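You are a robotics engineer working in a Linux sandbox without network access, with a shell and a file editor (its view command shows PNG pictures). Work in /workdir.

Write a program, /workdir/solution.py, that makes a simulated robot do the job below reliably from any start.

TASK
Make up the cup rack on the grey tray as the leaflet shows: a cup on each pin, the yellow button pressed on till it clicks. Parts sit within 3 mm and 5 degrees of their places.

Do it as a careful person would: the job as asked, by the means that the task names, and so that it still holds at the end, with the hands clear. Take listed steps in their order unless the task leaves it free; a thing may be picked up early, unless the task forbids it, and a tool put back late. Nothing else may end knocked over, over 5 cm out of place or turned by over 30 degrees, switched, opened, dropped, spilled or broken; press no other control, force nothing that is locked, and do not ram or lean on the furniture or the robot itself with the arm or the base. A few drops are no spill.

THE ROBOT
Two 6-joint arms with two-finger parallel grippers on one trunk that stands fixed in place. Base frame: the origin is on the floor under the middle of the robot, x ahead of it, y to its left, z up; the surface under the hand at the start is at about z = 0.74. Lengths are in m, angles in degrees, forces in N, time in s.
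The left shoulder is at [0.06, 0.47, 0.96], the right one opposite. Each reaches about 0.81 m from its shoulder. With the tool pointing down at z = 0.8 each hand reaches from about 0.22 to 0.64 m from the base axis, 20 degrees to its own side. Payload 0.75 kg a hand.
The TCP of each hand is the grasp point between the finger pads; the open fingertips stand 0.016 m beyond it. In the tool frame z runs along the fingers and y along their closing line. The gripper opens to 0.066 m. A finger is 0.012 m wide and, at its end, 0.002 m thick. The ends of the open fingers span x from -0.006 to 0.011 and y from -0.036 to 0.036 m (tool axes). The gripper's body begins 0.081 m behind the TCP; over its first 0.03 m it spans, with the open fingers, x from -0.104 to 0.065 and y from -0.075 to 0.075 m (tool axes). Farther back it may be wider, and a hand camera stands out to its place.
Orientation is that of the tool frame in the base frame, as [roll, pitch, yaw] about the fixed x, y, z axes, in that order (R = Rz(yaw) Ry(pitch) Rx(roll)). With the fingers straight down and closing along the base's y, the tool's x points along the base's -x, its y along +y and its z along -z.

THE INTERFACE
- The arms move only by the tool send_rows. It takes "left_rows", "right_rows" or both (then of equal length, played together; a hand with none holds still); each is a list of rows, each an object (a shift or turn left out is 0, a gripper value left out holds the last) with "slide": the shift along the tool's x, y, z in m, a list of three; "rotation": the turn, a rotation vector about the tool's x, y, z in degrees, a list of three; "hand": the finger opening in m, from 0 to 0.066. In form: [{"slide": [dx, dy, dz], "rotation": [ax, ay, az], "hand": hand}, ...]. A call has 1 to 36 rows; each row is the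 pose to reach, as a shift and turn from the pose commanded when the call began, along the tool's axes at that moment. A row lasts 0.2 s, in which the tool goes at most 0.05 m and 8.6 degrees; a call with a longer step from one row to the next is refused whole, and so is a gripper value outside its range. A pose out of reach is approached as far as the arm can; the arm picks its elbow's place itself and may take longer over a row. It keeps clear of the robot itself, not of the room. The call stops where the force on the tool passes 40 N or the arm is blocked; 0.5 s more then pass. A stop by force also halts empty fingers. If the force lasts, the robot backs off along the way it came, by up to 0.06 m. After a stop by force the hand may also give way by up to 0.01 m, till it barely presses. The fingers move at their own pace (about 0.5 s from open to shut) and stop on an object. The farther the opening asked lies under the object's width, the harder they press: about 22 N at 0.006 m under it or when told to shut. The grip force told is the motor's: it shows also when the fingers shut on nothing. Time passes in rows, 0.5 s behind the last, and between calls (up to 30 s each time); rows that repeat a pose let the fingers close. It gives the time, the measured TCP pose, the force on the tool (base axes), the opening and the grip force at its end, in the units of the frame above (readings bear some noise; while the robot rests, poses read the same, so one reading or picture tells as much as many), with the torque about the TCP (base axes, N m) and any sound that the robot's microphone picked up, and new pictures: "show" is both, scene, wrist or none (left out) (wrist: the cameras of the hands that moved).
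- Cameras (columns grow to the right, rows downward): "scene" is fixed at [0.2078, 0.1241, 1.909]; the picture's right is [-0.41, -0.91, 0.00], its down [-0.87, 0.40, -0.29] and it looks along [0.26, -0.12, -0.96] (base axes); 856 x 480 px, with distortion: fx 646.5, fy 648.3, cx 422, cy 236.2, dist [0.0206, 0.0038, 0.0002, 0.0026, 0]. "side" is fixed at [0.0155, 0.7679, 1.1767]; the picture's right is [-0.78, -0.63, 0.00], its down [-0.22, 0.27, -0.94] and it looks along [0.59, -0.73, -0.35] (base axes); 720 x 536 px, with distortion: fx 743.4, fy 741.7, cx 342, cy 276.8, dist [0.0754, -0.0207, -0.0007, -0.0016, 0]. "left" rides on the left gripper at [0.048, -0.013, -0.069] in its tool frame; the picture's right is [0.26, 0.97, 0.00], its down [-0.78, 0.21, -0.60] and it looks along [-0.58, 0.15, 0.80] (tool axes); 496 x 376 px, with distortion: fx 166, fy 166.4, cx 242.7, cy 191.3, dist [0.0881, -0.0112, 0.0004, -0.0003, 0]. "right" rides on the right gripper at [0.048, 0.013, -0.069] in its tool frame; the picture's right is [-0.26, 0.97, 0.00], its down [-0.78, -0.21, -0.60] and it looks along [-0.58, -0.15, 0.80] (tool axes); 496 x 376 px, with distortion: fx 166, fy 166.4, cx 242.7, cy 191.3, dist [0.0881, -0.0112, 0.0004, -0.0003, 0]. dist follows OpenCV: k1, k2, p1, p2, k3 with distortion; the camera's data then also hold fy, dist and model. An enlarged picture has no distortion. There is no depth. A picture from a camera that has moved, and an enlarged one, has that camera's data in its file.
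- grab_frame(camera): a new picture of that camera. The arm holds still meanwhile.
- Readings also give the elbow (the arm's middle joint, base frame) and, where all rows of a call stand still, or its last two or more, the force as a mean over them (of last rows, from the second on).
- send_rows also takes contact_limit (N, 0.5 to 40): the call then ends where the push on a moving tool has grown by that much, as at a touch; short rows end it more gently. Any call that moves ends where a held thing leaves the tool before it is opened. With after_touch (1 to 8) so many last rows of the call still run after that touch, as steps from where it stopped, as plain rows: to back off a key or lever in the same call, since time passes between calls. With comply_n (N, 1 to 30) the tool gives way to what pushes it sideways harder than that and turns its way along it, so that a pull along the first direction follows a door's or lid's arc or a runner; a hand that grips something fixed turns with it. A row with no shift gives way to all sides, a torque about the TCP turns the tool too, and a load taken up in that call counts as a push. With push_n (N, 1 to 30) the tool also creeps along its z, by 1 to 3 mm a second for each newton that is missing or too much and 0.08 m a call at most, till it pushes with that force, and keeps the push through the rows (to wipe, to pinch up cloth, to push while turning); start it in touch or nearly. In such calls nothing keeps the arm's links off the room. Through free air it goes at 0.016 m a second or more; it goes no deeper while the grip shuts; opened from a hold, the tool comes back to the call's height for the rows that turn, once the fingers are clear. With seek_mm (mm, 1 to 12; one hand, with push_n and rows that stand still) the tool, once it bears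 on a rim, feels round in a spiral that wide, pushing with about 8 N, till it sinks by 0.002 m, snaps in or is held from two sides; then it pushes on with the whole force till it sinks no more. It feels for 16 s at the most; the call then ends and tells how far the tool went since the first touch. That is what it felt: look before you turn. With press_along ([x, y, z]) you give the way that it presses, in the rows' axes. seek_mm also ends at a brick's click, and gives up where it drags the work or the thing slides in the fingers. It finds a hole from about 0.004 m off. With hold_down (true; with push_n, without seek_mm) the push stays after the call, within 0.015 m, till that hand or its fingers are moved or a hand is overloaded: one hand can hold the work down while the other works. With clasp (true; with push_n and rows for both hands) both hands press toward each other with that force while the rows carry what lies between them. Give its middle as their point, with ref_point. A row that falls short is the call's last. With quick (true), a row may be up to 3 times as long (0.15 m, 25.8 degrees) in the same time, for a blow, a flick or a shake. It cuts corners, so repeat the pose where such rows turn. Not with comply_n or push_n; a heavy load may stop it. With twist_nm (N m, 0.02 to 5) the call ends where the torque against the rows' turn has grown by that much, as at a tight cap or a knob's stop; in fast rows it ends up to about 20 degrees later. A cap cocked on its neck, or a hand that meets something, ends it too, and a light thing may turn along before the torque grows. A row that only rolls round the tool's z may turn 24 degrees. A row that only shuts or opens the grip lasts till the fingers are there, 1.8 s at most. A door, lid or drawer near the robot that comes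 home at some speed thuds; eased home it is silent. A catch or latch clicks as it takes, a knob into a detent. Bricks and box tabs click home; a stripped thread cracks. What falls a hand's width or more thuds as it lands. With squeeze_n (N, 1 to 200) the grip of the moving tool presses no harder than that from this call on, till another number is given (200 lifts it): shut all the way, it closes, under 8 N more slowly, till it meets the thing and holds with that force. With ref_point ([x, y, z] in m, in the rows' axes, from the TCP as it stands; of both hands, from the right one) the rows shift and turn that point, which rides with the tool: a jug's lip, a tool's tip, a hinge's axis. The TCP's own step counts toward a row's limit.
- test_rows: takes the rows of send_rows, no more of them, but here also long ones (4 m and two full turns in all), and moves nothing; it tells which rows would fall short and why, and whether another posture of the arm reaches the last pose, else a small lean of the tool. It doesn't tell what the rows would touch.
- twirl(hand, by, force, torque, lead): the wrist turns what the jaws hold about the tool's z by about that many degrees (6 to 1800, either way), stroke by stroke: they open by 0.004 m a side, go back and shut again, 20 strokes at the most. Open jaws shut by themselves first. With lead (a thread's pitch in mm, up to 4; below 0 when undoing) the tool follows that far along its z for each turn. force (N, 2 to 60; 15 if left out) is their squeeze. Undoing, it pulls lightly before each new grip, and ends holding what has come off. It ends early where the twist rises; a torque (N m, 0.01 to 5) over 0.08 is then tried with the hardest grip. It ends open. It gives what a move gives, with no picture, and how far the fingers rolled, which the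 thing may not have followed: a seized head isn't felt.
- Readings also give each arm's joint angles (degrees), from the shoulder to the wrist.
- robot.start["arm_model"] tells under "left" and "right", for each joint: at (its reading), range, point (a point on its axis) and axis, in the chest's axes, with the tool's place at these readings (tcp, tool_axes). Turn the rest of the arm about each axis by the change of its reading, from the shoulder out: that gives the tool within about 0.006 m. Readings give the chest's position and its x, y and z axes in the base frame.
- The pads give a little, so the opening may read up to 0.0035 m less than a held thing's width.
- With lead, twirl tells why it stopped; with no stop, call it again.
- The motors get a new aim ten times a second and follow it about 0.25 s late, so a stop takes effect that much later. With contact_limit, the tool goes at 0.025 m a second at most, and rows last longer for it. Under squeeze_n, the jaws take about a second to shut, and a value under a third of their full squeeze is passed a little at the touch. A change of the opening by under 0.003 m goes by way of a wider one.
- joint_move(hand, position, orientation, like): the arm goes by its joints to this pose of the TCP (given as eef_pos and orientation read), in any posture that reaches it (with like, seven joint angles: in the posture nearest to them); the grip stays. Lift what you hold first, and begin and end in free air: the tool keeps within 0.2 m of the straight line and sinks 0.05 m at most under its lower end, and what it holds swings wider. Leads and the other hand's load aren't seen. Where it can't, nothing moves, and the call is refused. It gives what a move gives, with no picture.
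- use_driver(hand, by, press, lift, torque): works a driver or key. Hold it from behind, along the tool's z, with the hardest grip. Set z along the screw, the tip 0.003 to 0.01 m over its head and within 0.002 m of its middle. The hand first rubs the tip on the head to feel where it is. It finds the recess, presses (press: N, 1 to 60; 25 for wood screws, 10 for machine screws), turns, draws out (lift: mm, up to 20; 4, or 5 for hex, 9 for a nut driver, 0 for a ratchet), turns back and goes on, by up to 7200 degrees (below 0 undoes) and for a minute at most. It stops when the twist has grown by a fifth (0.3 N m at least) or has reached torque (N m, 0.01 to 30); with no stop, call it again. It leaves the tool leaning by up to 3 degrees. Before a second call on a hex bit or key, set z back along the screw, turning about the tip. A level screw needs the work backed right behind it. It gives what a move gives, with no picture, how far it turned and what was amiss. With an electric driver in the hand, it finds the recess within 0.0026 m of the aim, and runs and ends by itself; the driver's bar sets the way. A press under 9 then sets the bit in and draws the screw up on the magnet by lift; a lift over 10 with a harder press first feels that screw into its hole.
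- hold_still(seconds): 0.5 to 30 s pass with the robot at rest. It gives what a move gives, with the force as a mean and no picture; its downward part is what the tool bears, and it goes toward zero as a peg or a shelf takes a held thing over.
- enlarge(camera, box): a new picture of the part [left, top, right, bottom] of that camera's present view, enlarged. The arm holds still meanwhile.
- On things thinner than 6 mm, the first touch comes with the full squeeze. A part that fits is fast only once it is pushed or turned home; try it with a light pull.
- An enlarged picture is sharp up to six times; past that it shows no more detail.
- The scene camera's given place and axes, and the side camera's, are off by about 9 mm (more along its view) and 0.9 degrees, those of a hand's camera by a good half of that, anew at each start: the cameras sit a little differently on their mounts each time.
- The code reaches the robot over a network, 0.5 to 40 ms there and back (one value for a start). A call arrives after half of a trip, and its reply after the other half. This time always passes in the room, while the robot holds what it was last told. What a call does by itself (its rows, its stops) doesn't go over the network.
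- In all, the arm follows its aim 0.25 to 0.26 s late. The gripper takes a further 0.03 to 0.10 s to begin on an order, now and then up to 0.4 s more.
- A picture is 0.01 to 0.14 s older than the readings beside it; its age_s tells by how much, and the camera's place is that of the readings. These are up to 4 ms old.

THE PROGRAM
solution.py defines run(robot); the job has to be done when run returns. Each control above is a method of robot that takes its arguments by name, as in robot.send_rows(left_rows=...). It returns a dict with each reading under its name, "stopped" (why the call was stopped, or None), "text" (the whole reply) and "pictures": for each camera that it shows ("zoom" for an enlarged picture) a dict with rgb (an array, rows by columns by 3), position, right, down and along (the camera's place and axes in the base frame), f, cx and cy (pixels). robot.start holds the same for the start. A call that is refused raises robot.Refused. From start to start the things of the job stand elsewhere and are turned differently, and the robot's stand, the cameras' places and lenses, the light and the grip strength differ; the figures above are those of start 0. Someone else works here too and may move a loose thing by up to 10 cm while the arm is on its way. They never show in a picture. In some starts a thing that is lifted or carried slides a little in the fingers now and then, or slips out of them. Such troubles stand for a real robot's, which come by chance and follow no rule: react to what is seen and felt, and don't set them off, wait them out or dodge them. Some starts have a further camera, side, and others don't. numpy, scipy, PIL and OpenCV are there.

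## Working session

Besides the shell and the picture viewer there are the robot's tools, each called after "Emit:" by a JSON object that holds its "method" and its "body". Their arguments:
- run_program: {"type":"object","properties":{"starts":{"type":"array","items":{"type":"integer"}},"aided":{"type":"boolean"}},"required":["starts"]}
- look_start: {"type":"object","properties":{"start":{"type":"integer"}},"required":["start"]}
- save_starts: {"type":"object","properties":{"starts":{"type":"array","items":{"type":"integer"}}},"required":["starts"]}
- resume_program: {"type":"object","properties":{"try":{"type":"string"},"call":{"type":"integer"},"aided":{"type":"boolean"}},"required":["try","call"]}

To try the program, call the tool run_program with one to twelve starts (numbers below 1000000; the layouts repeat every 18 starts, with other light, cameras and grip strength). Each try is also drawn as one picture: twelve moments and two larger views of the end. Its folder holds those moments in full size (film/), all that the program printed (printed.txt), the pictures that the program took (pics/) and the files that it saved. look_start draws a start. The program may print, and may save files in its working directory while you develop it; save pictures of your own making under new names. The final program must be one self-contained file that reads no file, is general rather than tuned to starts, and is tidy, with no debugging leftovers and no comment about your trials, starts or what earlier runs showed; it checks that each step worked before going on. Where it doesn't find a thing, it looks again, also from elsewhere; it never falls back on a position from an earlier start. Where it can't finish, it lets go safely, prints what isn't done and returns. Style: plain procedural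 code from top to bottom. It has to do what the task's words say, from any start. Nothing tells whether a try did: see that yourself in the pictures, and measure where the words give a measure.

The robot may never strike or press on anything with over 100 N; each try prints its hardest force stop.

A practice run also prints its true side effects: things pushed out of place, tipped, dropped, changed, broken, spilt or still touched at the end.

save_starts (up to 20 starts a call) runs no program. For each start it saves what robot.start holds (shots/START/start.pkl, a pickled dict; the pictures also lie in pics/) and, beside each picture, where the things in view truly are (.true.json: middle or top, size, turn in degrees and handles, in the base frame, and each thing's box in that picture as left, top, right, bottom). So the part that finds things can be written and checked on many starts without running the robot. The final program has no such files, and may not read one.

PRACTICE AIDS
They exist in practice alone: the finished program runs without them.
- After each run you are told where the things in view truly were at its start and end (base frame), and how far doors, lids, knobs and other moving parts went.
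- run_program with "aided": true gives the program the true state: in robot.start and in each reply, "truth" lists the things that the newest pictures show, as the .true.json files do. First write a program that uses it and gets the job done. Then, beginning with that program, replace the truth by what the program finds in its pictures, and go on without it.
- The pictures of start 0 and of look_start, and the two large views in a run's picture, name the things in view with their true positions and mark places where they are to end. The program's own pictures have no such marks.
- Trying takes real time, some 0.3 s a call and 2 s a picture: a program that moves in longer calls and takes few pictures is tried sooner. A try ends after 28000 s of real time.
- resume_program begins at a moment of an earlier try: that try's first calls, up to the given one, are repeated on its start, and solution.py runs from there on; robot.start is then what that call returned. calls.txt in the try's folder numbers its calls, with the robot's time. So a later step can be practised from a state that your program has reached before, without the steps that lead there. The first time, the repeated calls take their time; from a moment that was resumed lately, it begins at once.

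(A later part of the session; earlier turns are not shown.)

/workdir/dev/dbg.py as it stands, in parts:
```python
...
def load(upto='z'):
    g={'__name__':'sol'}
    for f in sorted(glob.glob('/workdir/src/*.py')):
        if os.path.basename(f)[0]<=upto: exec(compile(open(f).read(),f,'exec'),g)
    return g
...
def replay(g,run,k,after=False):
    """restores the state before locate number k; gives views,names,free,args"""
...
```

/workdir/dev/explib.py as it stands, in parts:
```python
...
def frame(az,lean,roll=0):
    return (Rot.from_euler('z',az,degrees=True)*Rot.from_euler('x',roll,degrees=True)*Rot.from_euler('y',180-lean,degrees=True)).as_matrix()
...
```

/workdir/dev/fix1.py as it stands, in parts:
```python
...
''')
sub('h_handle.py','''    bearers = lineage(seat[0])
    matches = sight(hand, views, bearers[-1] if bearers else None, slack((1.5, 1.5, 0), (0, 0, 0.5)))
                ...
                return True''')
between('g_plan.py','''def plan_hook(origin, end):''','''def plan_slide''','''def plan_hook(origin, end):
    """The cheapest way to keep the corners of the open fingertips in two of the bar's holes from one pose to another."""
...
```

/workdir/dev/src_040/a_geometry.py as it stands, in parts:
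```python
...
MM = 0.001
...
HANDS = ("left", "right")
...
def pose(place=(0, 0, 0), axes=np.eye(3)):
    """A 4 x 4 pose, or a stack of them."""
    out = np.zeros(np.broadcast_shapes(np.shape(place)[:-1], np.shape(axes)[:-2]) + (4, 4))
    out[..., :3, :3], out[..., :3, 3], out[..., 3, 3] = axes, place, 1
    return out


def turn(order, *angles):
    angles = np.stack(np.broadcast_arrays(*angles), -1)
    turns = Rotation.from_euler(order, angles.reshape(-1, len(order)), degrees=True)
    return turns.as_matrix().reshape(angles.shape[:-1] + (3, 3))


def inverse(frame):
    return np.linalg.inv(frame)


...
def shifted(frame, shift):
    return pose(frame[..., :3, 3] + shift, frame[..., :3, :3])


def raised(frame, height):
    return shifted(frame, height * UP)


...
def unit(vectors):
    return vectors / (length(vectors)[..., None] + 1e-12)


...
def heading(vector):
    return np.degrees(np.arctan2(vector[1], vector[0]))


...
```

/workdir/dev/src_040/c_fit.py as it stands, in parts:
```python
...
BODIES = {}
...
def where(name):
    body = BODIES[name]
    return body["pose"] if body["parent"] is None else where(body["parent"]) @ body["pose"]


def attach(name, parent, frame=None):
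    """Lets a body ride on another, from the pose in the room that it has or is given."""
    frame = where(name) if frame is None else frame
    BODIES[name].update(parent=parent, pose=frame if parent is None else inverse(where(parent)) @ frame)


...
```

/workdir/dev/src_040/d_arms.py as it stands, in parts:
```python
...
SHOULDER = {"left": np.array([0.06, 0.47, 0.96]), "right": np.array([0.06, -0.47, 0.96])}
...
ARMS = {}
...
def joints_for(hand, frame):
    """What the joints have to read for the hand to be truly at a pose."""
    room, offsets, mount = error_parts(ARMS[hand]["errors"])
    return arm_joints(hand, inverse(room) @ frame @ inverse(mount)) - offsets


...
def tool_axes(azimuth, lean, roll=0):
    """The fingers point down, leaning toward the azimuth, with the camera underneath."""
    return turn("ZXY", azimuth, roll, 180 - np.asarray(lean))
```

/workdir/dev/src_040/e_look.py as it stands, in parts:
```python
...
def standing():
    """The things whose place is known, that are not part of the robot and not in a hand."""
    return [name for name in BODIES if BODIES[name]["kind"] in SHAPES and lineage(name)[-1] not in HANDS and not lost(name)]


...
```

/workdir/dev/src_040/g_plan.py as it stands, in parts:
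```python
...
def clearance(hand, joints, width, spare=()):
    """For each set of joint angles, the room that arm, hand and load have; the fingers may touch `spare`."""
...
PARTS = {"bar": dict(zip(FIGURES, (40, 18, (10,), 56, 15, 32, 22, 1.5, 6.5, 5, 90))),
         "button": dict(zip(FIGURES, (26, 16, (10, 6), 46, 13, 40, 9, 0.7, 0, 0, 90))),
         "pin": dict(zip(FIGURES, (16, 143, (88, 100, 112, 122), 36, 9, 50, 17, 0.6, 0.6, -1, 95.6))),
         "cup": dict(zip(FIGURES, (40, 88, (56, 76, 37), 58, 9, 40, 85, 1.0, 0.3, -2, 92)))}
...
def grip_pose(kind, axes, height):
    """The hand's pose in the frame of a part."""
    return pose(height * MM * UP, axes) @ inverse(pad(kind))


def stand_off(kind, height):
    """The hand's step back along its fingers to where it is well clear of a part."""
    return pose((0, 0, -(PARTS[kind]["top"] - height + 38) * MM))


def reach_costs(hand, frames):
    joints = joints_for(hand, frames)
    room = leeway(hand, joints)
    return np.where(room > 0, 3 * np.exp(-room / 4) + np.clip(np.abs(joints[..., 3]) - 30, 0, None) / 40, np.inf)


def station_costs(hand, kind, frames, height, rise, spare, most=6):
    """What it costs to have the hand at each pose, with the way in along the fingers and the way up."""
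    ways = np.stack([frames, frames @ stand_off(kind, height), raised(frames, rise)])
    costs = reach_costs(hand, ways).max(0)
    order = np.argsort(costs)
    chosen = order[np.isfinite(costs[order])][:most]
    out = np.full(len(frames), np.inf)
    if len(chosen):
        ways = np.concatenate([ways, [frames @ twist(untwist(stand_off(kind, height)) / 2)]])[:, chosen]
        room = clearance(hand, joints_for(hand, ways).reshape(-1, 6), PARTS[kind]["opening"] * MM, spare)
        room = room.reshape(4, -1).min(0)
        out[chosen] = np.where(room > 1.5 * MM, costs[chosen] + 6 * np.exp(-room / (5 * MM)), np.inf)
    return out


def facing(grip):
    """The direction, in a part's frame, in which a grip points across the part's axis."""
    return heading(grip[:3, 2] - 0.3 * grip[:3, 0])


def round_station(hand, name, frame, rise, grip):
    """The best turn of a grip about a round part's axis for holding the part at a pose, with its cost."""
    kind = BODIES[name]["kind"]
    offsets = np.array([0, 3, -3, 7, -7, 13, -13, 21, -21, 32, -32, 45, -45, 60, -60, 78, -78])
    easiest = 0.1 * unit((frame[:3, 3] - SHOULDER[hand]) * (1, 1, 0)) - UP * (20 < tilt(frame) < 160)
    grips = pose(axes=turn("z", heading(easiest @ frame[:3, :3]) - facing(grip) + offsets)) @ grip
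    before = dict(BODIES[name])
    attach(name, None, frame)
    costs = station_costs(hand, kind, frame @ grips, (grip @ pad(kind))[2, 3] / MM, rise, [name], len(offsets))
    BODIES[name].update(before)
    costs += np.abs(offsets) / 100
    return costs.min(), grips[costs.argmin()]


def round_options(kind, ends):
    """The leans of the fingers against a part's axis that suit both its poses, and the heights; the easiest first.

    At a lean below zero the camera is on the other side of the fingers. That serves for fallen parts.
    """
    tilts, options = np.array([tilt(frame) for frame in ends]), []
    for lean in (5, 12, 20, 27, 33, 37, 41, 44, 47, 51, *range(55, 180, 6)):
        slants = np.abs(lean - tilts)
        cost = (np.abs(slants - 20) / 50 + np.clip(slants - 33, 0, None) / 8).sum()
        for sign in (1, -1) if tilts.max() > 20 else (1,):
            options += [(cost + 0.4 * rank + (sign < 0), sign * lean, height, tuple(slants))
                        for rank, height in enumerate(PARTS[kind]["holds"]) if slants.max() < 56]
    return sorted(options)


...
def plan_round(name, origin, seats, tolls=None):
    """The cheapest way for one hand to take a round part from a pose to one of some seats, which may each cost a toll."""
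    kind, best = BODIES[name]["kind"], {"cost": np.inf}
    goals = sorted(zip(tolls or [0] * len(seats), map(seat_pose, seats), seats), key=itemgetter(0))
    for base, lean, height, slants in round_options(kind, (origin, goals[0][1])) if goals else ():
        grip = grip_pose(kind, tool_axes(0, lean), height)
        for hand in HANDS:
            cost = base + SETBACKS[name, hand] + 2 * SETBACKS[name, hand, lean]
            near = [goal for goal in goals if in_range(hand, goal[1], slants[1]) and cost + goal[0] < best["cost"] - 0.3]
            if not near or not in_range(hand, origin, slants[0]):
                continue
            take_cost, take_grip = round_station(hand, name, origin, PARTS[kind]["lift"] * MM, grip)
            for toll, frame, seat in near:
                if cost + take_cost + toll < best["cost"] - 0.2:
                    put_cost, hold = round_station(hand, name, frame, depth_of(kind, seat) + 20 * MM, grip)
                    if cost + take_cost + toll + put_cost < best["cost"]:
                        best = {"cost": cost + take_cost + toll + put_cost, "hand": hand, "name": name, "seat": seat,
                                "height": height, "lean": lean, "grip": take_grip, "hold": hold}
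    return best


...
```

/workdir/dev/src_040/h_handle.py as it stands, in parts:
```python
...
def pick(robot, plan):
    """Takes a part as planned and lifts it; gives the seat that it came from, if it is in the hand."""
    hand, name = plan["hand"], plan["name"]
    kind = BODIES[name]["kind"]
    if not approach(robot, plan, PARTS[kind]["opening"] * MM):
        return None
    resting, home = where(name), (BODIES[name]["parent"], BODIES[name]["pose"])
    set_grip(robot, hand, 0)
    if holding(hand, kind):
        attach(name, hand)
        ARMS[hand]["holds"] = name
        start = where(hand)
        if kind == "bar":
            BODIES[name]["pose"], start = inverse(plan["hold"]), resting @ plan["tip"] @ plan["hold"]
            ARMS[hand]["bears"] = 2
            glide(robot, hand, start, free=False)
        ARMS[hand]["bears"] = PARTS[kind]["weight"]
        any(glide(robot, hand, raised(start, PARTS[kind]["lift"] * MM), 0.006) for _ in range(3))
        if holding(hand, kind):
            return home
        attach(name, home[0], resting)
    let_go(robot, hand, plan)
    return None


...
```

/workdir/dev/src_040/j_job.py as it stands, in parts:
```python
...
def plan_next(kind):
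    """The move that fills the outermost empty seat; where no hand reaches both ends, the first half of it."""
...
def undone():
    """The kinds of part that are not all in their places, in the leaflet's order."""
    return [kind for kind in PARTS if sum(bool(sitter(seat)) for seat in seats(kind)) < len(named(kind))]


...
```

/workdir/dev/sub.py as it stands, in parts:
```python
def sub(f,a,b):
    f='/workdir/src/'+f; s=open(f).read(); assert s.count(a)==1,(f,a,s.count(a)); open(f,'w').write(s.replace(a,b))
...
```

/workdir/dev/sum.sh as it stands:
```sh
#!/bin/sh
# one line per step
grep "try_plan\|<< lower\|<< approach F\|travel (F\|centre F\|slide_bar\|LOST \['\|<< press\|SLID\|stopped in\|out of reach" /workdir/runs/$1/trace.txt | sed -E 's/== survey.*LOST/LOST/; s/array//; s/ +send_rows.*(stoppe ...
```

```bash
cd /workdir && for s in 213 214 215 217 218; do echo "--- $s"; sh dev/sum.sh 040_start$s 230 | sed -E 's/lower \(True, \(\[[^]]*\]\)\)/L/g; s/seat //' ; done; grep -h "plumb" runs/040_*/trace.txt | awk '{printf "%s ",$NF}'
```

```text
--- 213

[6 c17 slide_bar 3.8 right bar h10 | slide_bar (True, ([-7. , 17.1, 0. , -0. , -0. , 1.4])) | 
[10 c36 3.0 right bar h10 l20 tray [ 0. 0. 20.] | L | (True, 'bar') | 
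[21 c67 3.1 right button h10 l12 tray [-46.2 105. 18. ] | L | press (True, ['snap']) | (True, 'button') | 
[32 c103 0.3 right pin 5 h88 l20 bar [ 0. -140. 1.] | L | (True, 'pin 5') | 
[47 c140 0.5 right pin 3 h88 l20 bar [ 0. -70. 1.] | L | (True, 'pin 3') | 
[62 c186 0.7 right pin 4 h88 l20 bar [0. 0. 1.] | L | (True, 'pin 4') | 
[83 c248 0.5 right pin 2 h88 l20 bar [ 0. 70. 1.] | L | (True, 'pin 2') | 
[102 c308 2.1 right pin 1 h88 l33 bar [ 0. 140. 1.] | L | (True, 'pin 1') | 
[119 c360 0.1 right cup 2 h56 l20 pin 5 [ 0. 0. 58.] | L | (True, 'cup 2') | 
[132 c399 5.7 left cup 3 h56 l20 None [350. 0. 740.] | L | (True, 'cup 3') | 
[143 c432 0.6 right cup 3 h56 l20 pin 3 [ 0. 0. 58.] | L | (True, 'cup 3') | 
[156 c473 5.1 left cup 1 h76 l44 pin 4 [ 0. 0. 58.] | L | (True, 'cup 1') | 
[169 c517 1.8 left cup 5 h56 l27 pin 2 [ 0. 0. 58.] | L | (True, 'cup 5') | 
[182 c559 0.5 left cup 4 h56 l20 pin 1 [ 0. 0. 58.] | L | (True, 'cup 4') | 

--- 214

[6 c17 slide_bar 4.8 right bar h10 | slide_bar (True, ([-7.8, 18.2, 0. , 0. , -0. , 1.2])) | 
[10 c35 4.3 right bar h10 l20 tray [ 0. 0. 20.] | L | (True, 'bar') | 
[21 c68 2.2 right button h10 l5 tray [-46.2 105. 18. ] | L | press (True, ['snap']) | (True, 'button') | 
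[32 c106 0.2 right pin 3 h88 l20 bar [ 0. -140. 1.] | SLID pin 3 True [ 1.5 -6.7 1.5 -5.3 -1.4] | L | (True, 'pin 3') | 
[49 c155 0.4 right pin 5 h88 l20 bar [ 0. -70. 1.] | SLID pin 5 True [ 1.2 -2.4 -11.2 -2.8 -0.8] | L | (True, 'pin 5') | 
[74 c202 0.6 right pin 2 h88 l20 bar [0. 0. 1.] | L | (True, 'pin 2') | 
[89 c240 0.5 right pin 4 h88 l20 bar [ 0. 70. 1.] | L | SLID pin 4 True [ 0.7 -0.2 3. 0.4 -0.9] | (True, 'pin 4') | 
[112 c316 0.5 right pin 1 h88 l20 bar [ 0. 140. 1.] | L | (True, 'pin 1') | 
[125 c366 0.1 right cup 2 h56 l20 pin 3 [ 0. 0. 58.] | SLID cup 2 True [ 0.5 -0.4 -6.5 -0.4 -0.7] | L | (True, 'cup 2') | 
[138 c404 0.9 right cup 1 h56 l12 pin 5 [ 0. 0. 58.] | L | (True, 'cup 1') | 
[151 c447 5.7 left cup 5 h56 l20 None [350. 40. 740.] | L | (True, 'cup 5') | 
[162 c480 0.6 right cup 5 h56 l20 pin 2 [ 0. 0. 58.] | L | (True, 'cup 5') | 
[175 c522 3.9 left cup 4 h76 l37 pin 4 [ 0. 0. 58.] | L | (True, 'cup 4') | 
[188 c570 1.3 left cup 3 h56 l27 pin 1 [ 0. 0. 58.] | L | (True, 'cup 3') | 

--- 215

[6 c16 slide_bar 10.3 left bar h10 | slide_bar (np.False_, ([-1.7, -7.2, 0. , 0. , 0. , -0.5])) | 
[10 c32 slide_bar 10.9 left bar h10 | slide_bar (True, ([-1. , -8.9, 0. , -0. , -0. , 4.6])) | 
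[14 c51 9.4 left bar h10 l28 tray [ 0. 0. 20.] | L | (True, 'bar') | 
[25 c86 6.8 right button h10 l20 None [310. 0. 740.] | L | (True, 'button') | 
[36 c121 1.5 left button h10 l20 tray [-46.2 105. 18. ] | L | press (True, ['snap']) | (True, 'button') | 
[47 c155 1.4 left pin 3 h88 l33 bar [ 0. 140. 1.] | L | (True, 'pin 3') | 
[62 c202 6.1 left pin 2 h88 l44 bar [ 0. 70. 1.] | L | (True, 'pin 2') | 
[75 c245 6.6 right pin 5 h88 l33 bar [ 0. -140. 1.] | L | (True, 'pin 5') | 
[94 c317 0.7 left pin 5 h88 l27 bar [0. 0. 1.] | L | (True, 'pin 5') | 
[109 c358 5.9 right pin 4 h88 l44 bar [ 0. -70. 1.] | L | (True, 'pin 4') | 
[122 c396 0.7 right pin 1 h88 l33 bar [ 0. -140. 1.] | L | (True, 'pin 1') | 
[139 c454 0.1 left cup 4 h56 l20 pin 3 [ 0. 0. 58.] | L | (True, 'cup 4') | 
[152 c498 0.8 left cup 1 h56 l20 pin 2 [ 0. 0. 58.] | L | (True, 'cup 1') | 
[165 c538 0.8 left cup 5 h56 l20 pin 5 [ 0. 0. 58.] | L | (True, 'cup 5') | 
[178 c574 1.1 left cup 3 h56 l20 pin 4 [ 0. 0. 58.] | L | (True, 'cup 3') | 
[191 c617 3.2 left cup 2 h76 l33 pin 1 [ 0. 0. 58.] | L | (True, 'cup 2') | 

--- 217

[6 c17 3.0 right bar h10 l20 tray [ 0. 0. 20.] | SLID bar True [-0.2 -0.3 -4.5 -0.5 0.8] | L | (True, 'bar') | 
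[17 c50 2.2 right button h10 l5 tray [-46.2 105. 18. ] | L | press (True, ['snap']) | (True, 'button') | 
[28 c85 0.2 right pin 3 h88 l20 bar [ 0. -140. 1.] | SLID pin 3 True [ 0.6 1.1 -35. -0.2 -0.1] | L | (True, 'pin 3') | 
[44 c122 0.6 right pin 2 h88 l20 bar [ 0. -70. 1.] | L | (True, 'pin 2') | 
[63 c176 0.5 right pin 5 h88 l20 bar [0. 0. 1.] | L | (True, 'pin 5') | 
[80 c220 0.7 right pin 4 h88 l20 bar [ 0. 70. 1.] | SLID pin 4 True [ 0.2 -0.2 -12.6 -1.5 0.7] | L | (True, 'pin 4') | 
[96 c260 0.5 right pin 1 h88 l20 bar [ 0. 140. 1.] | L | (True, 'pin 1') | 
[109 c296 0.6 right cup 5 h56 l20 pin 3 [ 0. 0. 58.] | L | (True, 'cup 5') | 
[122 c331 2.1 right cup 2 h76 l33 pin 2 [ 0. 0. 58.] | L | (True, 'cup 2') | 
[135 c372 5.7 left cup 1 h56 l20 None [310. 0. 740.] | L | (True, 'cup 1') | 
[146 c405 0.6 right cup 1 h56 l20 pin 5 [ 0. 0. 58.] | L | (True, 'cup 1') | 
[159 c444 4.0 left cup 3 h76 l41 pin 4 [ 0. 0. 58.] | SLID cup 3 True [-0.8 -1.8 -2.6 -0.5 0.2] | L | (True, 'cup 3') | 
[172 c490 1.5 left cup 4 h56 l33 pin 1 [ 0. 0. 58.] | L | (True, 'cup 4') | 

--- 218

[6 c16 slide_bar 2.6 left bar h10 | slide_bar (True, ([ -8.8, -13.8, 0. , 0. , -0. , -1. ])) | 
[10 c35 2.2 left bar h10 l20 tray [ 0. 0. 20.] | L | (True, 'bar') | 
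[21 c70 2.6 left button h10 l12 tray [-46.2 105. 18. ] | L | press (True, ['snap']) | (True, 'button') | 
[32 c104 0.2 left pin 3 h88 l20 bar [ 0. 140. 1.] | L | (True, 'pin 3') | 
[49 c156 1.5 left pin 2 h88 l33 bar [ 0. 70. 1.] | L | (True, 'pin 2') | 
[64 c202 3.2 left pin 5 h88 l37 bar [0. 0. 1.] | L | (True, 'pin 5') | 
[77 c250 4.7 left pin 1 h88 l41 bar [ 0. -70. 1.] | L | SLID pin 1 True [ 0.7 -0.1 2.6 -0.1 -0.2] | (True, 'pin 1') | 
[94 c304 0.9 right pin 4 h88 l33 bar [ 0. -140. 1.] | L | (True, 'pin 4') | 
[107 c346 0.1 left cup 5 h56 l20 pin 3 [ 0. 0. 58.] | L | (True, 'cup 5') | 
[120 c391 0.7 left cup 3 h56 l20 pin 2 [ 0. 0. 58.] | L | (True, 'cup 3') | 
[133 c426 0.9 left cup 1 h56 l12 pin 5 [ 0. 0. 58.] | L | (True, 'cup 1') | 
[146 c463 1.0 left cup 4 h56 l5 pin 1 [ 0. 0. 58.] | L | (True, 'cup 4') | 
[159 c501 1.2 left cup 2 h56 l20 pin 4 [ 0. 0. 58.] | L | (True, 'cup 2') | 

0.3 0.1 0.2 0.3 0.3 0.2 0.2 0.6 0.5 0.4 0.1 0.2 0.4 0.2 0.4 0.5 0.1 0.3 0.3 0.2 0.4 0.2 0.2 0.7 0.1 0.4 0.6 0.4 0.2 0.0 0.4 2.7 0.2 0.1 0.1 0.4 0.4 0.4 0.3 0.4 0.3 0.4 0.2 0.4 0.5 0.2 0.3 0.1 0.2 
```

```bash
cd /workdir/dev && cat > t29.py <<'EOF'
from dbg import *
import time
g=load('z'); globals().update({k:v for k,v in g.items() if k!='__name__'})
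replay(g,sys.argv[1],int(sys.argv[2]))
name='button'; kind='button'; frame=where(name); print(frame[:3,3], {n:where(n)[:2,3] for n in standing()})
offs=np.arange(-90,91,7.5); print('   ',offs)
for hand in HANDS:
  for lean in (5,12,20,27,33,37,41,44,47,51,55,61,67):
    grip=grip_pose(kind,tool_axes(0,lean),10)
    easiest=unit((frame[:3,3]-SHOULDER[hand])*(1,1,0))
    grips=pose(axes=turn('z',heading(easiest@frame[:3,:3])-facing(grip)+offs))@grip
    F=frame@grips; ways=np.stack([F,F@stand_off(kind,10),raised(F,.04)]); c=reach_costs(hand,ways).max(0)
    room=clearance(hand,joints_for(hand,ways).reshape(-1,6),.046,[name]).reshape(3,-1).min(0)
    if np.isfinite(c).any(): print(hand,lean,' '.join('%4.0f'%(r*1e3) if np.isfinite(x) else '   .' for r,x in zip(room,c)))
EOF
python3 t29.py 040_start216 21; python3 t29.py 040_start212 21
```

```text
[ 0.64 -0.19  0.74] {'stand': array([0., 0.]), 'tray': array([0.5 , 0.02]), 'leaflet': array([0.72, 0.03]), 'bar': array([0.5 , 0.02]), 'block': array([ 0.51, -0.25]), 'button': array([ 0.64, -0.19]), 'pin 1': array([ 0.56, -0.21]), 'cup 1': array([0.58, 0.42]), 'pin 2': array([ 0.5 , -0.23]), 'cup 2': array([0.63, 0.34]), 'pin 3': array([ 0.45, -0.24]), 'cup 3': array([0.4 , 0.24]), 'pin 4': array([ 0.54, -0.28]), 'cup 4': array([0.51, 0.33]), 'pin 5': array([ 0.49, -0.29]), 'cup 5': array([0.41, 0.36])}
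    [-90.  -82.5 -75.  -67.5 -60.  -52.5 -45.  -37.5 -30.  -22.5 -15.   -7.5   0.    7.5  15.   22.5  30.   37.5  45.   52.5  60.   67.5  75.   82.5  90. ]
right 12    .    .    .    .    .    .    .    .    .    .   -1   -1   -2   -3    1    .    .    .    .    .    .    .    .    .    .
right 20    .    .    .    .    .   -6   -6   -1   -1    0   -1   -1   -1   -2   -0   -5   -8   -2   -3    .    .    .    .    .    .
right 27    .    .    .    .    .   -7   -6   -7   -4   -2   -1   -3   -2   -3   -6   -7   -7   -2   -2   -1    .    .    .    .    .
right 33    .    .    .    .   -2   -7   -7   -7   -5   -3   -2   -2   -2   -4   -6   -7   -7   -3   -2   -2   -1    .    .    .    .
right 37    .    .    .    .   -3   -6   -7   -7   -5   -2   -3   -2   -2   -4   -7   -7   -7   -1   -2   -2    1    .    .    .    .
right 41    .    .    .    .   -2   -7   -7   -7   -5   -3   -2   -3    .   -3   -5   -7   -7   -2   -2   -2    1    .    .    .    .
right 44    .    .    .    .   -2   -6   -7   -7   -5   -2   -2    .    .    .   -7   -7   -7   -1   -2   -2    1    .    .    .    .
right 47    .    .    .    .   -2   -7   -7   -6   -5   -3   -3    .    .    .   -6   -7   -7   -3   -3   -2    0    .    .    .    .
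right 51    .    .    .    .   -4   -7   -5   -6   -5   -3   -6    .    .    .   -6   -6   -7   -6   -4   -2    1    .    .    .    .
right 55    .    .    .    .    .   -7   -6   -6   -5   -3   -6    .    .    .   -6   -7   -7   -6   -4   -3    .    .    .    .    .
right 61    .    .    .    .    .   -9   -9   -9   -9   -7   -7    .    .    .   -9   -9   -9   -9   -9   -7    .    .    .    .    .
right 67    .    .    .    .    .  -24  -24  -24  -24  -24  -24    .    .    .  -24  -24  -24  -24  -24  -24    .    .    .    .    .
[ 0.63 -0.04  0.74] {'stand': array([0., 0.]), 'tray': array([0.5 , 0.09]), 'leaflet': array([0.72, 0.01]), 'bar': array([0.5 , 0.09]), 'block': array([ 0.52, -0.25]), 'button': array([ 0.63, -0.04]), 'pin 1': array([ 0.56, -0.19]), 'cup 1': array([0.51, 0.52]), 'pin 2': array([ 0.51, -0.22]), 'cup 2': array([0.73, 0.34]), 'pin 3': array([ 0.45, -0.25]), 'cup 3': array([0.37, 0.38]), 'pin 4': array([ 0.56, -0.26]), 'cup 4': array([0.29, 0.23]), 'pin 5': array([ 0.51, -0.29]), 'cup 5': array([0.38, 0.28])}
    [-90.  -82.5 -75.  -67.5 -60.  -52.5 -45.  -37.5 -30.  -22.5 -15.   -7.5   0.    7.5  15.   22.5  30.   37.5  45.   52.5  60.   67.5  75.   82.5  90. ]
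right 44    .    .    .    .    .    .    .    .    .    .    .    .    3    .    .    .    .    .    .    .    .    .    .    .    .
right 47    .    .    .    .    .    .    .    .    .    .    .    0    2    0   -2    .    .    .    .    .    .    .    .    .    .
right 51    .    .    .    .    .    .    .    .    .    .   -3   -0    .    .   -2    .    .    .    .    .    .    .    .    .    .
right 55    .    .    .    .    .    .    .    .    .    .   -3    .    .    .   -2    .    .    .    .    .    .    .    .    .    .
right 61    .    .    .    .    .    .    .    .    .    .   -6   -6    .    .   -6    .    .    .    .    .    .    .    .    .    .
right 67    .    .    .    .    .    .    .    .    .    .    .    .    .    .  -24    .    .    .    .    .    .    .    .    .    .
```

View /workdir/runs/040_start216/film.png

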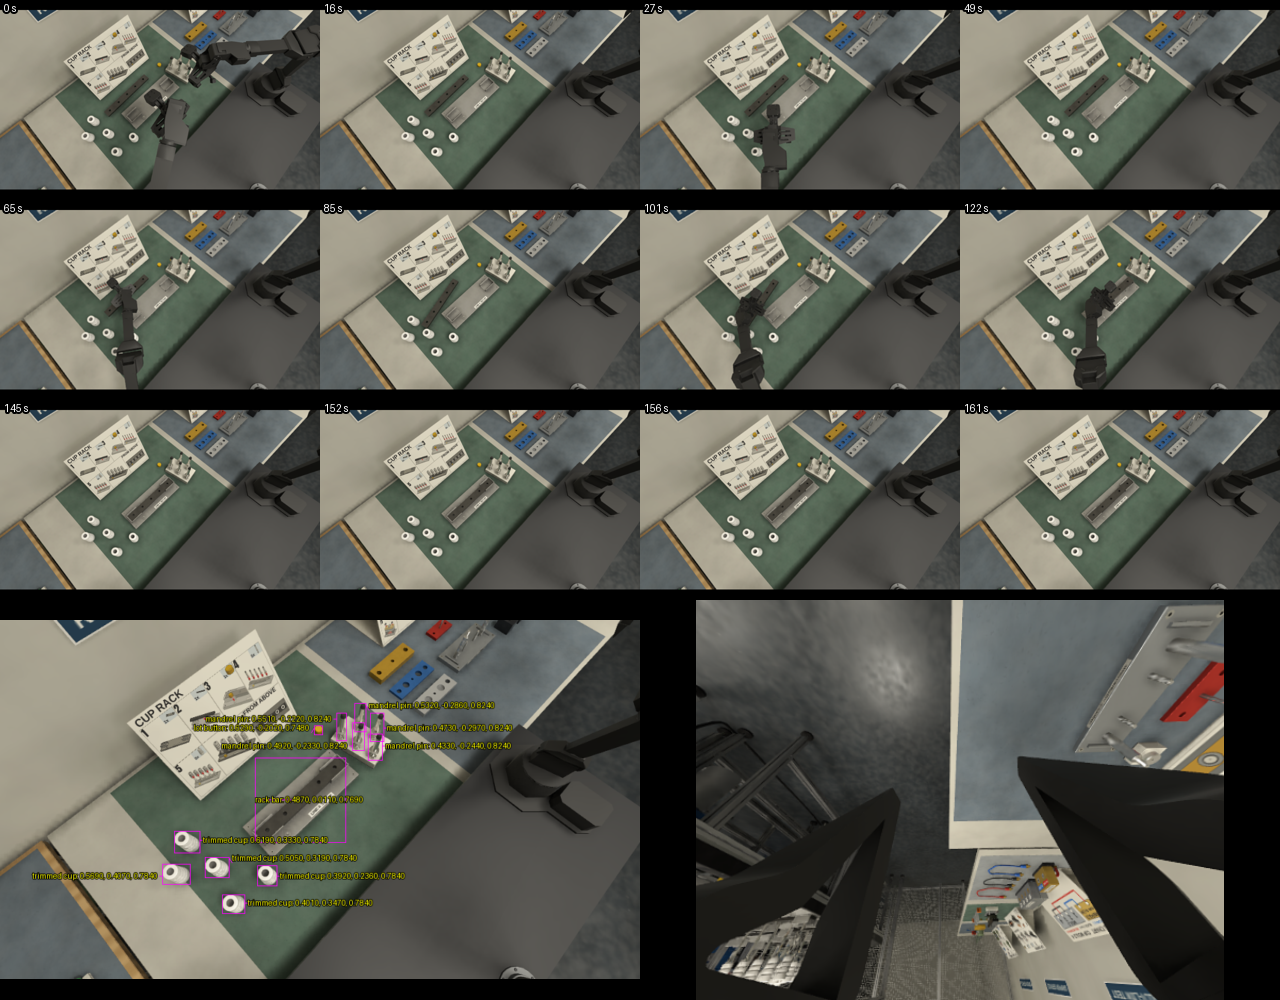

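```bash
cd /workdir/dev && cat > t30.py <<'EOF'
from dbg import *
import time
g=load('z'); globals().update({k:v for k,v in g.items() if k!='__name__'})
replay(g,sys.argv[1],int(sys.argv[2]))
name='button'; kind='button'; frame=where(name)
offs=np.arange(-180,180,7.5)
for roll in (0,-6,6,-12,12,-18,18,-25,25):
  res=[]
  for hand in HANDS:
    for lean in (-20,-12,-5,0,5,12,20,27,33,37,41,44,47,51):
      az=heading(frame[:3,3]-SHOULDER[hand])+offs
      F=pose(frame[:3,3])@grip_pose(kind,tool_axes(az,lean,roll),11)
      ways=np.stack([F,F@stand_off(kind,10),raised(F,.04)]); c=reach_costs(hand,ways).max(0); ok=np.isfinite(c)
      if ok.any():
        room=clearance(hand,joints_for(hand,ways[:,ok]).reshape(-1,6),.046,[name]).reshape(3,-1).min(0)
        res+=[(round(r*1e3,1),hand[0],lean,o,round(x,1)) for r,o,x in zip(room,offs[ok],c[ok])]
  print(roll,[tuple(float(v) if not isinstance(v,str) else v for v in r) for r in sorted(res)[::-1][:5]])
EOF
python3 t30.py 040_start216 21; echo; python3 t30.py 040_start212 21; echo;  python3 t30.py 040_start209 25
```

```text
0 [(1.100000023841858, 'r', 44.0, 60.0, 2.7), (1.0, 'r', 51.0, 60.0, 3.6), (1.0, 'r', 41.0, 60.0, 2.5), (0.800000011920929, 'r', 37.0, 60.0, 2.4), (0.6000000238418579, 'r', 12.0, 15.0, 2.7)]
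-6 [(1.899999976158142, 'r', 12.0, 30.0, 1.3), (0.8999999761581421, 'r', 20.0, -22.5, 0.8), (0.800000011920929, 'r', 20.0, -15.0, 0.5), (0.5, 'r', 44.0, 67.5, 3.2), (0.4000000059604645, 'r', 20.0, -30.0, 1.4)]
6 [(5.099999904632568, 'r', 12.0, -37.5, 1.4), (4.900000095367432, 'r', 12.0, -45.0, 1.6), (2.0999999046325684, 'r', 12.0, -52.5, 2.0), (1.7999999523162842, 'r', 12.0, -30.0, 1.3), (0.800000011920929, 'r', 20.0, 7.5, 0.4)]
-12 [(2.0999999046325684, 'r', 0.0, 112.5, 2.0), (1.899999976158142, 'r', 20.0, -15.0, 0.9), (1.399999976158142, 'r', 20.0, -22.5, 2.0), (1.399999976158142, 'r', 5.0, 45.0, 2.1), (0.800000011920929, 'r', 12.0, 90.0, 2.2)]
12 [(6.099999904632568, 'r', 0.0, -67.5, 2.7), (4.5, 'r', 5.0, -45.0, 2.1), (3.0, 'r', 5.0, -60.0, 1.4), (2.700000047683716, 'r', 5.0, -67.5, 1.3), (2.0, 'r', -12.0, -90.0, 2.5)]
-18 [(0.5, 'r', 5.0, 120.0, 1.4), (-0.5, 'r', -5.0, 60.0, 2.0), (-0.6000000238418579, 'r', 12.0, 7.5, 1.7), (-0.800000011920929, 'r', -5.0, 142.5, 0.7), (-1.0, 'r', 12.0, 105.0, 1.3)]
18 [(1.5, 'r', -5.0, -60.0, 2.1), (1.0, 'r', 0.0, -52.5, 1.2), (-0.20000000298023224, 'r', 0.0, -75.0, 0.4), (-0.30000001192092896, 'r', 5.0, -45.0, 0.7), (-0.6000000238418579, 'r', 12.0, -22.5, 0.5)]
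-25 [(-7.300000190734863, 'r', 0.0, 142.5, 1.1), (-7.300000190734863, 'r', 0.0, 135.0, 0.5), (-7.300000190734863, 'r', 0.0, 127.5, 0.3), (-7.300000190734863, 'r', 0.0, 120.0, 0.2), (-7.300000190734863, 'r', 0.0, 112.5, 0.1)]
25 [(-7.300000190734863, 'r', 0.0, -37.5, 1.8), (-7.300000190734863, 'r', 0.0, -45.0, 0.8), (-7.300000190734863, 'r', 0.0, -52.5, 0.4), (-7.300000190734863, 'r', 0.0, -60.0, 0.3), (-7.300000190734863, 'r', 0.0, -67.5, 0.2)]

0 [(2.5, 'r', 44.0, 0.0, 2.8), (2.200000047683716, 'r', 47.0, 0.0, 2.5), (1.7000000476837158, 'r', 44.0, 7.5, 2.9), (0.20000000298023224, 'r', 47.0, -7.5, 2.4), (0.10000000149011612, 'r', 47.0, 7.5, 2.1)]
-6 [(6.0, 'r', 44.0, 7.5, 2.6), (1.899999976158142, 'r', 47.0, 0.0, 2.2), (0.6000000238418579, 'r', 44.0, 15.0, 2.9), (-0.8999999761581421, 'r', 47.0, 15.0, 2.2), (-1.0, 'r', 51.0, -7.5, 2.8)]
6 [(2.299999952316284, 'r', 44.0, 0.0, 2.7), (1.0, 'r', 44.0, -7.5, 2.7), (0.8999999761581421, 'r', 47.0, 0.0, 2.5), (0.5, 'r', 47.0, -7.5, 2.5), (-0.800000011920929, 'r', 47.0, -15.0, 2.5)]
-12 [(2.4000000953674316, 'r', 44.0, 15.0, 2.3), (2.4000000953674316, 'r', 44.0, 7.5, 2.6), (1.0, 'r', 47.0, 7.5, 3.0), (1.0, 'r', 47.0, 0.0, 2.7), (-1.0, 'r', 44.0, 22.5, 2.7)]
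12 [(1.5, 'r', 44.0, -7.5, 2.4), (0.0, 'r', 44.0, -15.0, 2.5), (-0.5, 'r', 47.0, -15.0, 2.7), (-0.8999999761581421, 'r', 47.0, -22.5, 2.7), (-1.399999976158142, 'r', 47.0, 0.0, 2.2)]
-18 [(-6.400000095367432, 'r', 41.0, 30.0, 3.0), (-6.400000095367432, 'r', 41.0, 22.5, 2.6), (-6.400000095367432, 'r', 41.0, 15.0, 2.9), (-6.699999809265137, 'r', 44.0, 30.0, 2.4), (-6.699999809265137, 'r', 44.0, 22.5, 2.3)]
18 [(-6.400000095367432, 'r', 41.0, -15.0, 2.7), (-6.400000095367432, 'r', 41.0, -22.5, 2.8), (-6.699999809265137, 'r', 44.0, -7.5, 2.4), (-6.699999809265137, 'r', 44.0, -15.0, 2.3), (-6.699999809265137, 'r', 44.0, -22.5, 2.2)]
-25 [(-15.800000190734863, 'r', 37.0, 37.5, 2.9), (-15.800000190734863, 'r', 37.0, 30.0, 2.8), (-16.299999237060547, 'r', 41.0, 37.5, 2.3), (-16.299999237060547, 'r', 41.0, 30.0, 2.5), (-16.299999237060547, 'r', 41.0, 22.5, 2.1)]
25 [(-15.800000190734863, 'r', 37.0, -30.0, 2.9), (-16.299999237060547, 'r', 41.0, -15.0, 2.4), (-16.299999237060547, 'r', 41.0, -22.5, 2.3), (-16.299999237060547, 'r', 41.0, -30.0, 2.1), (-16.299999237060547, 'r', 41.0, -37.5, 2.8)]

0 [(18.200000762939453, 'r', 51.0, 22.5, 2.5), (16.700000762939453, 'r', 47.0, 22.5, 2.6), (13.100000381469727, 'r', 51.0, 15.0, 1.8), (12.0, 'r', 47.0, 15.0, 1.5), (11.199999809265137, 'r', 44.0, 15.0, 1.8)]
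-6 [(11.600000381469727, 'r', 47.0, 30.0, 3.1), (11.600000381469727, 'r', 47.0, 22.5, 1.7), (11.399999618530273, 'r', 44.0, 22.5, 1.9), (11.300000190734863, 'r', 51.0, 30.0, 3.0), (11.300000190734863, 'r', 51.0, 22.5, 1.9)]
6 [(11.899999618530273, 'r', 44.0, 15.0, 2.7), (11.600000381469727, 'r', 47.0, 15.0, 2.2), (11.300000190734863, 'r', 51.0, 15.0, 2.2), (11.300000190734863, 'r', 51.0, 7.5, 2.8), (10.899999618530273, 'r', 47.0, 7.5, 1.3)]
-12 [(3.200000047683716, 'r', 37.0, 22.5, 2.7), (2.700000047683716, 'r', 41.0, 30.0, 2.4), (2.700000047683716, 'r', 41.0, 22.5, 1.7), (2.4000000953674316, 'r', 44.0, 30.0, 1.9), (2.4000000953674316, 'r', 44.0, 22.5, 1.3)]
12 [(3.200000047683716, 'r', 37.0, -7.5, 2.7), (2.700000047683716, 'r', 41.0, 0.0, 2.0), (2.700000047683716, 'r', 41.0, -7.5, 1.5), (2.4000000953674316, 'r', 44.0, 7.5, 2.3), (2.4000000953674316, 'r', 44.0, 0.0, 1.4)]
-18 [(-5.900000095367432, 'r', 37.0, 37.5, 2.8), (-5.900000095367432, 'r', 37.0, 30.0, 2.0), (-5.900000095367432, 'r', 37.0, 22.5, 1.9), (-5.900000095367432, 'r', 37.0, 15.0, 2.2), (-6.400000095367432, 'r', 41.0, 37.5, 2.1)]
18 [(-5.900000095367432, 'r', 37.0, -7.5, 2.7), (-5.900000095367432, 'r', 37.0, -15.0, 2.0), (-5.900000095367432, 'r', 37.0, -22.5, 1.8), (-5.900000095367432, 'r', 37.0, -30.0, 2.1), (-6.400000095367432, 'r', 41.0, 0.0, 2.4)]
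-25 [(-15.199999809265137, 'r', 33.0, 45.0, 2.3), (-15.199999809265137, 'r', 33.0, 37.5, 1.9), (-15.199999809265137, 'r', 33.0, 30.0, 2.0), (-15.199999809265137, 'r', 33.0, 22.5, 2.5), (-15.800000190734863, 'r', 37.0, 45.0, 1.9)]
25 [(-15.199999809265137, 'r', 33.0, -22.5, 2.2), (-15.199999809265137, 'r', 33.0, -30.0, 1.8), (-15.199999809265137, 'r', 33.0, -37.5, 1.9), (-15.199999809265137, 'r', 33.0, -45.0, 2.5), (-15.800000190734863, 'r', 37.0, -15.0, 1.8)]
```

```bash
cd /workdir/dev && python3 - <<'EOF'
from sub import *
sub('g_plan.py','''        out[chosen] = np.where(room > 1.5 * MM, costs[chosen] + 6 * np.exp(-room / (5 * MM)), np.inf)''',
'''        squeeze = 6 * np.exp(-room / (5 * MM)) + 10 * np.clip(1 - room / (2 * MM), 0, None)
        out[chosen] = np.where(room > -0.5 * MM, costs[chosen] + squeeze, np.inf)''')
sub('g_plan.py','''    offsets = np.array([0, 3, -3, 7, -7, 13, -13, 21, -21, 32, -32, 45, -45, 60, -60, 78, -78])
''','''    offsets = np.r_[0, np.outer((3, 7, 12, 17, 23, 30, 37, 45, 53, 61, 70, 80), (1, -1)).ravel()]
''')
sub('g_plan.py','''def round_options(kind, ends):''','''def take_station(hand, name, origin, lean, height):
    """The best grip for taking a round part, with its cost. In a tight spot the button may be taken a little askew."""
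    kind, best = BODIES[name]["kind"], (np.inf, None)
    for roll in (0, 4, -4, 8, -8) if kind == "button" else (0,):
        if best[0] > 2 + abs(roll) / 4:
            grip = grip_pose(kind, tool_axes(0, lean, roll), height)
            cost, grip = round_station(hand, name, origin, PARTS[kind]["lift"] * MM, grip)
            best = min(best, (cost + abs(roll) / 4, grip), key=itemgetter(0))
    return best


def round_options(kind, ends):''')
sub('g_plan.py','''round_station(hand, name, origin, PARTS[kind]["lift"] * MM, grip)
            for toll''','''take_station(hand, name, origin, lean, height)
            for toll''')
sub('h_handle.py','''        attach(name, hand)
        ARMS[hand]["holds"] = name
        start = where(hand)
        if kind == "bar":
            BODIES[name]["pose"], start = inverse(plan["hold"]), resting @ plan["tip"] @ plan["hold"]
            ARMS[hand]["bears"] = 2
''','''        start = where(hand)
        attach(name, hand, start @ inverse(plan["hold"]))
        ARMS[hand]["holds"] = name
        if kind == "bar":
            start = resting @ plan["tip"] @ plan["hold"]
            ARMS[hand]["bears"] = 2
''')
EOF
cat > t31.py <<'EOF'
from dbg import *
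import time
g=load('z'); globals().update({k:v for k,v in g.items() if k!='__name__'})
for a in sys.argv[1:]:
    r,k=a.split(':'); replay(g,r,int(k)); t=time.time(); p=plan_next(undone()[0])
    if 'hand' in p:
        F=where(p['name'])@p['grip']; print(a,p['name'],p['hand'],p['lean'],p['height'],'%.1f'%p['cost'],p['seat'][0],'roll %.0f'%np.degrees(F[2,1]),'room %.1f'%(1e3*clearance(p['hand'],joints_for(p['hand'],F)[None],.046,[p['name']])[0]),'%.0fs'%(time.time()-t))
    else: print(a,p)
EOF
python3 t31.py 040_start216:21 040_start212:21 040_start209:25 040_start210:25 040_start215:25; timeout 500 python3 t17.py > t17.out 2>&1; cat t17.out
```

```text
040_start216:21 button right 12 10 11.5 None roll 4 room 9.9 7s
040_start212:21 button right 44 10 17.6 None roll -0 room 3.9 1s
040_start209:25 button right 41 10 9.2 tray roll -0 room 7.6 3s
040_start210:25 button right 12 10 8.5 None roll -0 room 10.8 4s
040_start215:25 button right 20 10 6.8 None roll -0 room 22.0 1s
0 18s  b*R12@10:11 bL20@10:2 p*R20@88:5 pL20@88:0 pR20@88:0 pR33@88:1 pR20@88:0 pR20@88:1 cL20@56:0 c*L20@56:5 cR20@56:0 cL20@56:1 cL37@76:4 cL27@76:2
1 4s  bR5@10:2 pR20@88:0 pR20@88:1 pR20@88:1 pR20@88:1 pR20@88:1 cR20@56:1 cR33@76:2 c*L20@56:6 cR20@56:1 cL37@56:4 cL33@56:1
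2 5s  bL5@10:3 pL20@88:0 pL33@88:1 pL37@88:3 pL41@88:5 pR33@88:1 cL20@56:0 cL20@56:1 cL12@56:1 cL5@56:1 cL20@56:1
3 5s  bR12@10:3 pR20@88:0 pR20@88:0 pR20@88:1 pR27@88:1 pR20@88:0 cR27@56:1 c*L20@56:6 cR20@56:1 cL44@76:5 cL20@56:0 cL33@76:2
4 6s  bR27@10:4 pR20@88:0 pR20@88:1 pR37@88:3 pR20@88:0 pR27@88:1 c*L20@56:5 cR20@56:0 c*L20@56:6 cR20@56:1 cL20@56:0 cL33@56:1 cL20@56:1
5 10s  bR37@10:7 p*R20@88:5 pL20@88:0 pR20@88:0 pR33@88:1 pR20@88:0 pR20@88:1 cL20@56:0 c*L20@56:5 cR20@56:0 cL20@56:1 cL37@76:4 cL27@76:2
6 5s  bR20@10:3 pR20@88:0 pR20@88:1 pR20@88:0 pR37@88:2 pR27@88:1 cR20@56:0 cR20@56:1 c*L20@56:6 cR20@56:1 cL27@56:1 cL37@76:6
7 4s  bR20@10:2 pR20@88:0 pR20@88:0 pR20@88:1 pR27@88:1 pR20@88:1 cR20@56:1 c*L20@56:6 cR20@56:1 cL44@76:5 cL20@56:0 cL33@76:2
8 8s  bR37@10:6 c*L41@76:6 p*R20@88:5 pL20@88:0 pR20@88:0 pR33@88:2 pR20@88:0 pR20@88:1 cL20@56:0 cR20@56:0 cL12@56:1 cL37@76:4 cL27@76:2
9 9s  bR37@10:6 p*R20@88:5 pL20@88:0 pR20@88:0 pR33@88:1 pR20@88:0 pR20@88:1 cL20@56:0 cR41@76:5 cL12@56:1 cL37@76:4 cL27@76:1
10 4s  bR20@10:2 pR20@88:0 pR20@88:1 pR20@88:1 pR27@88:1 pR20@88:1 cR20@56:0 c*L20@56:6 cR20@56:1 cL44@76:5 cL20@56:0 cL33@76:2
11 6s  bR41@10:8 pR20@88:0 pR20@88:1 pR20@88:1 pR27@88:1 pR20@88:1 cR27@56:1 cR41@76:6 cL44@76:6 cL20@56:0 cL33@76:2
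12 11s  b*R20@10:8 bL12@10:2 p*R20@88:5 pL20@88:0 pR20@88:0 pR33@88:2 pR20@88:0 pR20@88:1 cL20@56:0 cR20@56:0 cL20@56:1 cL37@76:4 cL27@76:2
13 5s  bR20@10:3 pR20@88:0 pR20@88:0 pR20@88:1 pR27@88:1 pR20@88:0 c*L20@56:5 cR20@56:0 c*L20@56:6 cR20@56:1 cL44@76:6 cL20@56:0 cL33@76:3
14 6s  b*R47@10:19 bL20@10:2 p*R20@88:6 pL27@88:0 p*R20@88:6 pL27@88:1 pR41@88:4 pR27@88:0 pR20@88:0 cL20@56:0 cL5@56:1 cL12@56:1 cL20@56:1 cL33@76:2
15 4s  bR12@10:3 pR20@88:0 pR20@88:1 pR20@88:1 pR27@88:1 pR20@88:1 cR20@56:0 c*L20@56:6 cR20@56:1 cL44@76:5 cL20@56:0 cL33@76:3
16 4s  bR5@10:2 pR20@88:0 pR20@88:0 pR20@88:1 pR20@88:0 pR20@88:1 cR20@56:0 cR12@56:1 c*L20@56:6 cR20@56:1 cL37@56:5 cL27@56:1
17 4s  b*R20@10:7 bL20@10:2 pL33@88:1 pL44@88:6 p*R33@88:7 pL27@88:1 pR44@88:6 pR33@88:1 cL20@56:0 cL20@56:1 cL20@56:1 cL20@76:1 cL33@76:3
```

```bash
cd /workdir/dev && cat > t32.py <<'EOF'
from dbg import *
import time
g=load('z'); globals().update({k:v for k,v in g.items() if k!='__name__'})
for a in sys.argv[1:]:
    r,k=a.split(':'); out=''
    for d in (-10,0,5,10,15,20,30):
        replay(g,r,int(k)); u=unit((where('button')[:3,3]-SHOULDER['right'])*(1,1,0))*d*MM
        for n in standing():
            if not BODIES[n]['parent'] and n!='stand': attach(n,None,shifted(where(n),u))
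        p=plan_next(undone()[0]); out+=' | %d: %.1f l%s'%(d,p['cost'],p.get('lean'))
    print(a,out,flush=True)
EOF
timeout 550 python3 t32.py 040_start212:21 040_start216:21 040_start209:25; grep -n "" /workdir/runs/040_start212/trace.txt | grep -E " c(6[4-9]|7[0-9]) " | cut -c1-200
```

```text
040_start212:21  | -10: 14.4 l41 | 0: 17.6 l44 | 5: 19.3 l47 | 10: inf lNone | 15: inf lNone | 20: inf lNone | 30: inf lNone
040_start216:21  | -10: 10.0 l12 | 0: 11.5 l12 | 5: 14.0 l12 | 10: 15.0 l12 | 15: 20.4 l20 | 20: 21.1 l20 | 30: 29.8 l20
040_start209:25  | -10: 7.7 l41 | 0: 9.2 l41 | 5: 9.9 l44 | 10: 11.0 l47 | 15: 12.0 l47 | 20: 16.5 l55 | 30: inf lNone
126:[21 c64 218s] == survey tray:218/0.71 leaflet:125/0.96 block:99/0.94 button:34/0.82 cup 1:33/0.90 cup 2:30/0.95 cup 3:28/0.94 cup 4:26/0.94 cup 5:26/0.92 pin 1:182/0.74 pin 2:184/0.72 pin 3:185/0.
127:[21 c64 219s] >> try_plan cost=17.6 hand=right name=button height=10 lean=44 seat None [350.   0. 740.]
128:[21 c65 225s]     send_rows r {'n': 36} t154 [607.3 -78.  985.4] F [-14.3, -9.0, -1.9] w45.9 0.1   
129:[21 c66 228s]     send_rows r {'n': 13} t157 [590.1 -44.6 779.4] F [0.8, -0.1, 3.7] w45.9 0.0   
130:[21 c66 228s]       err [ -5.2   1.3 -11.3] dq [  2.7   8.7   1.7   9.8  -0.9 -13.5] q [38. 57. 63.  4. 18. -4.] way [ 1  1  1  1 -1 -1]
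131:[21 c66 228s] << travel (True, 'right')
132:[22 c68 231s]   locate right 0.84 step [ 1.1 -1.3  0.2  0.   0.1  0. ] sd [0.8 0.8 0.8 0.4 0.3 0.2] tray:70/0.8 button:153/0.9
133:[22 c69 233s]     send_rows r {'n': 4} t159 [600.1 -43.1 779.8] F [-11.7, -10.4, 4.3] w45.9 0.1   
134:[22 c69 233s]       err [-0.1 -3.4 -5.4] dq [-1.3  3.7 -0.1 -9.3  4.5  7.9] q [38. 59. 59.  1. 20. -1.] way [-1  1 -1 -1  1  1]
135:[22 c70 234s]     send_rows r {'n': 3} t160 [601.2 -40.1 782.9] F [4.7, 4.3, -5.2] w45.9 0.0   
136:[22 c70 234s]       err [ 1.  -0.4 -2.3] dq [-1.1  3.8 -2.9  3.3 -0.8 -3.2] q [38. 59. 59.  3. 20. -2.] way [ 1 -1 -1  1 -1 -1]
137:[22 c71 235s]     send_rows r {'n': 4} t162 [612.7 -30.2 767.8] F [-11.7, -11.8, 3.4] w45.9 0.0   
138:[22 c71 235s]       err [-0.4 -1.2  0. ] dq [-0.7 -1.9  2.4  0.8  2.5  0.2] q [38. 64. 50.  2. 23. -1.] way [ 1  1 -1 -1  1  1]
139:[23 c73 237s]   locate right 0.94 step [ 0.3  0.2 -0.5 -0.1  0.1 -0. ] sd [0.7 1.  0.7 0.3 0.2 0.2] tray:25/1.0 button:168/0.9
140:[23 c74 238s]     send_rows r {'n': 3} t163 [620.2 -24.7 758.3] F [-14.5, -12.0, 4.6] w45.9 0.0   
141:[23 c74 238s]       err [ 0.7 -0.9 -1.4] dq [-0.8  3.3 -5.3 -1.3  4.9 -0.5] q [38. 68. 44.  1. 25. -1.] way [ 1  1 -1 -1  1  1]
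142:[23 c74 238s] << approach True
143:[23 c75 240s]     send_rows r {'n': 2} t164 [620.8 -24.1 759.1] F [-4.9, -3.7, 3.8] w24.8 21.1   
144:[23 c76 244s]     send_rows r {'n': 12} t167 [620.6 -23.4 795.2] F [15.4, 12.2, -6.8] w24.8 20.8   
145:[23 c76 244s]       err [-0.3  0.7 -3.9] dq [ 0.5  6.1 -5.6  0.5  1.5  0.6] q [38. 64. 45.  1. 28. -0.] way [ 1 -1  1 -1  1  1]
146:[23 c76 244s] << pick True
147:[24 c77 245s]   locate button 0.72 step [ 0.6 -0.   0.8 -0.2  0.   0. ] sd [1.  0.6 0.4 1.2 1.1 1.5] button:56/0.7
148:[24 c78 254s]     send_rows r {'n': 36} t175 [344.2   9.8 785.5] F [2.0, 0.7, 2.6] w24.8 21.2   
149:[24 c78 254s]       err [ 3.  -0.2  2.2] dq [-0.2 -5.6  4.1 -2.  -8.8 -1.8] q [  46.   48.   80.   56.   52. -107.] way [ 1  1  1  1 -1 -1]
150:[24 c78 254s] << travel (True, 'right')
```

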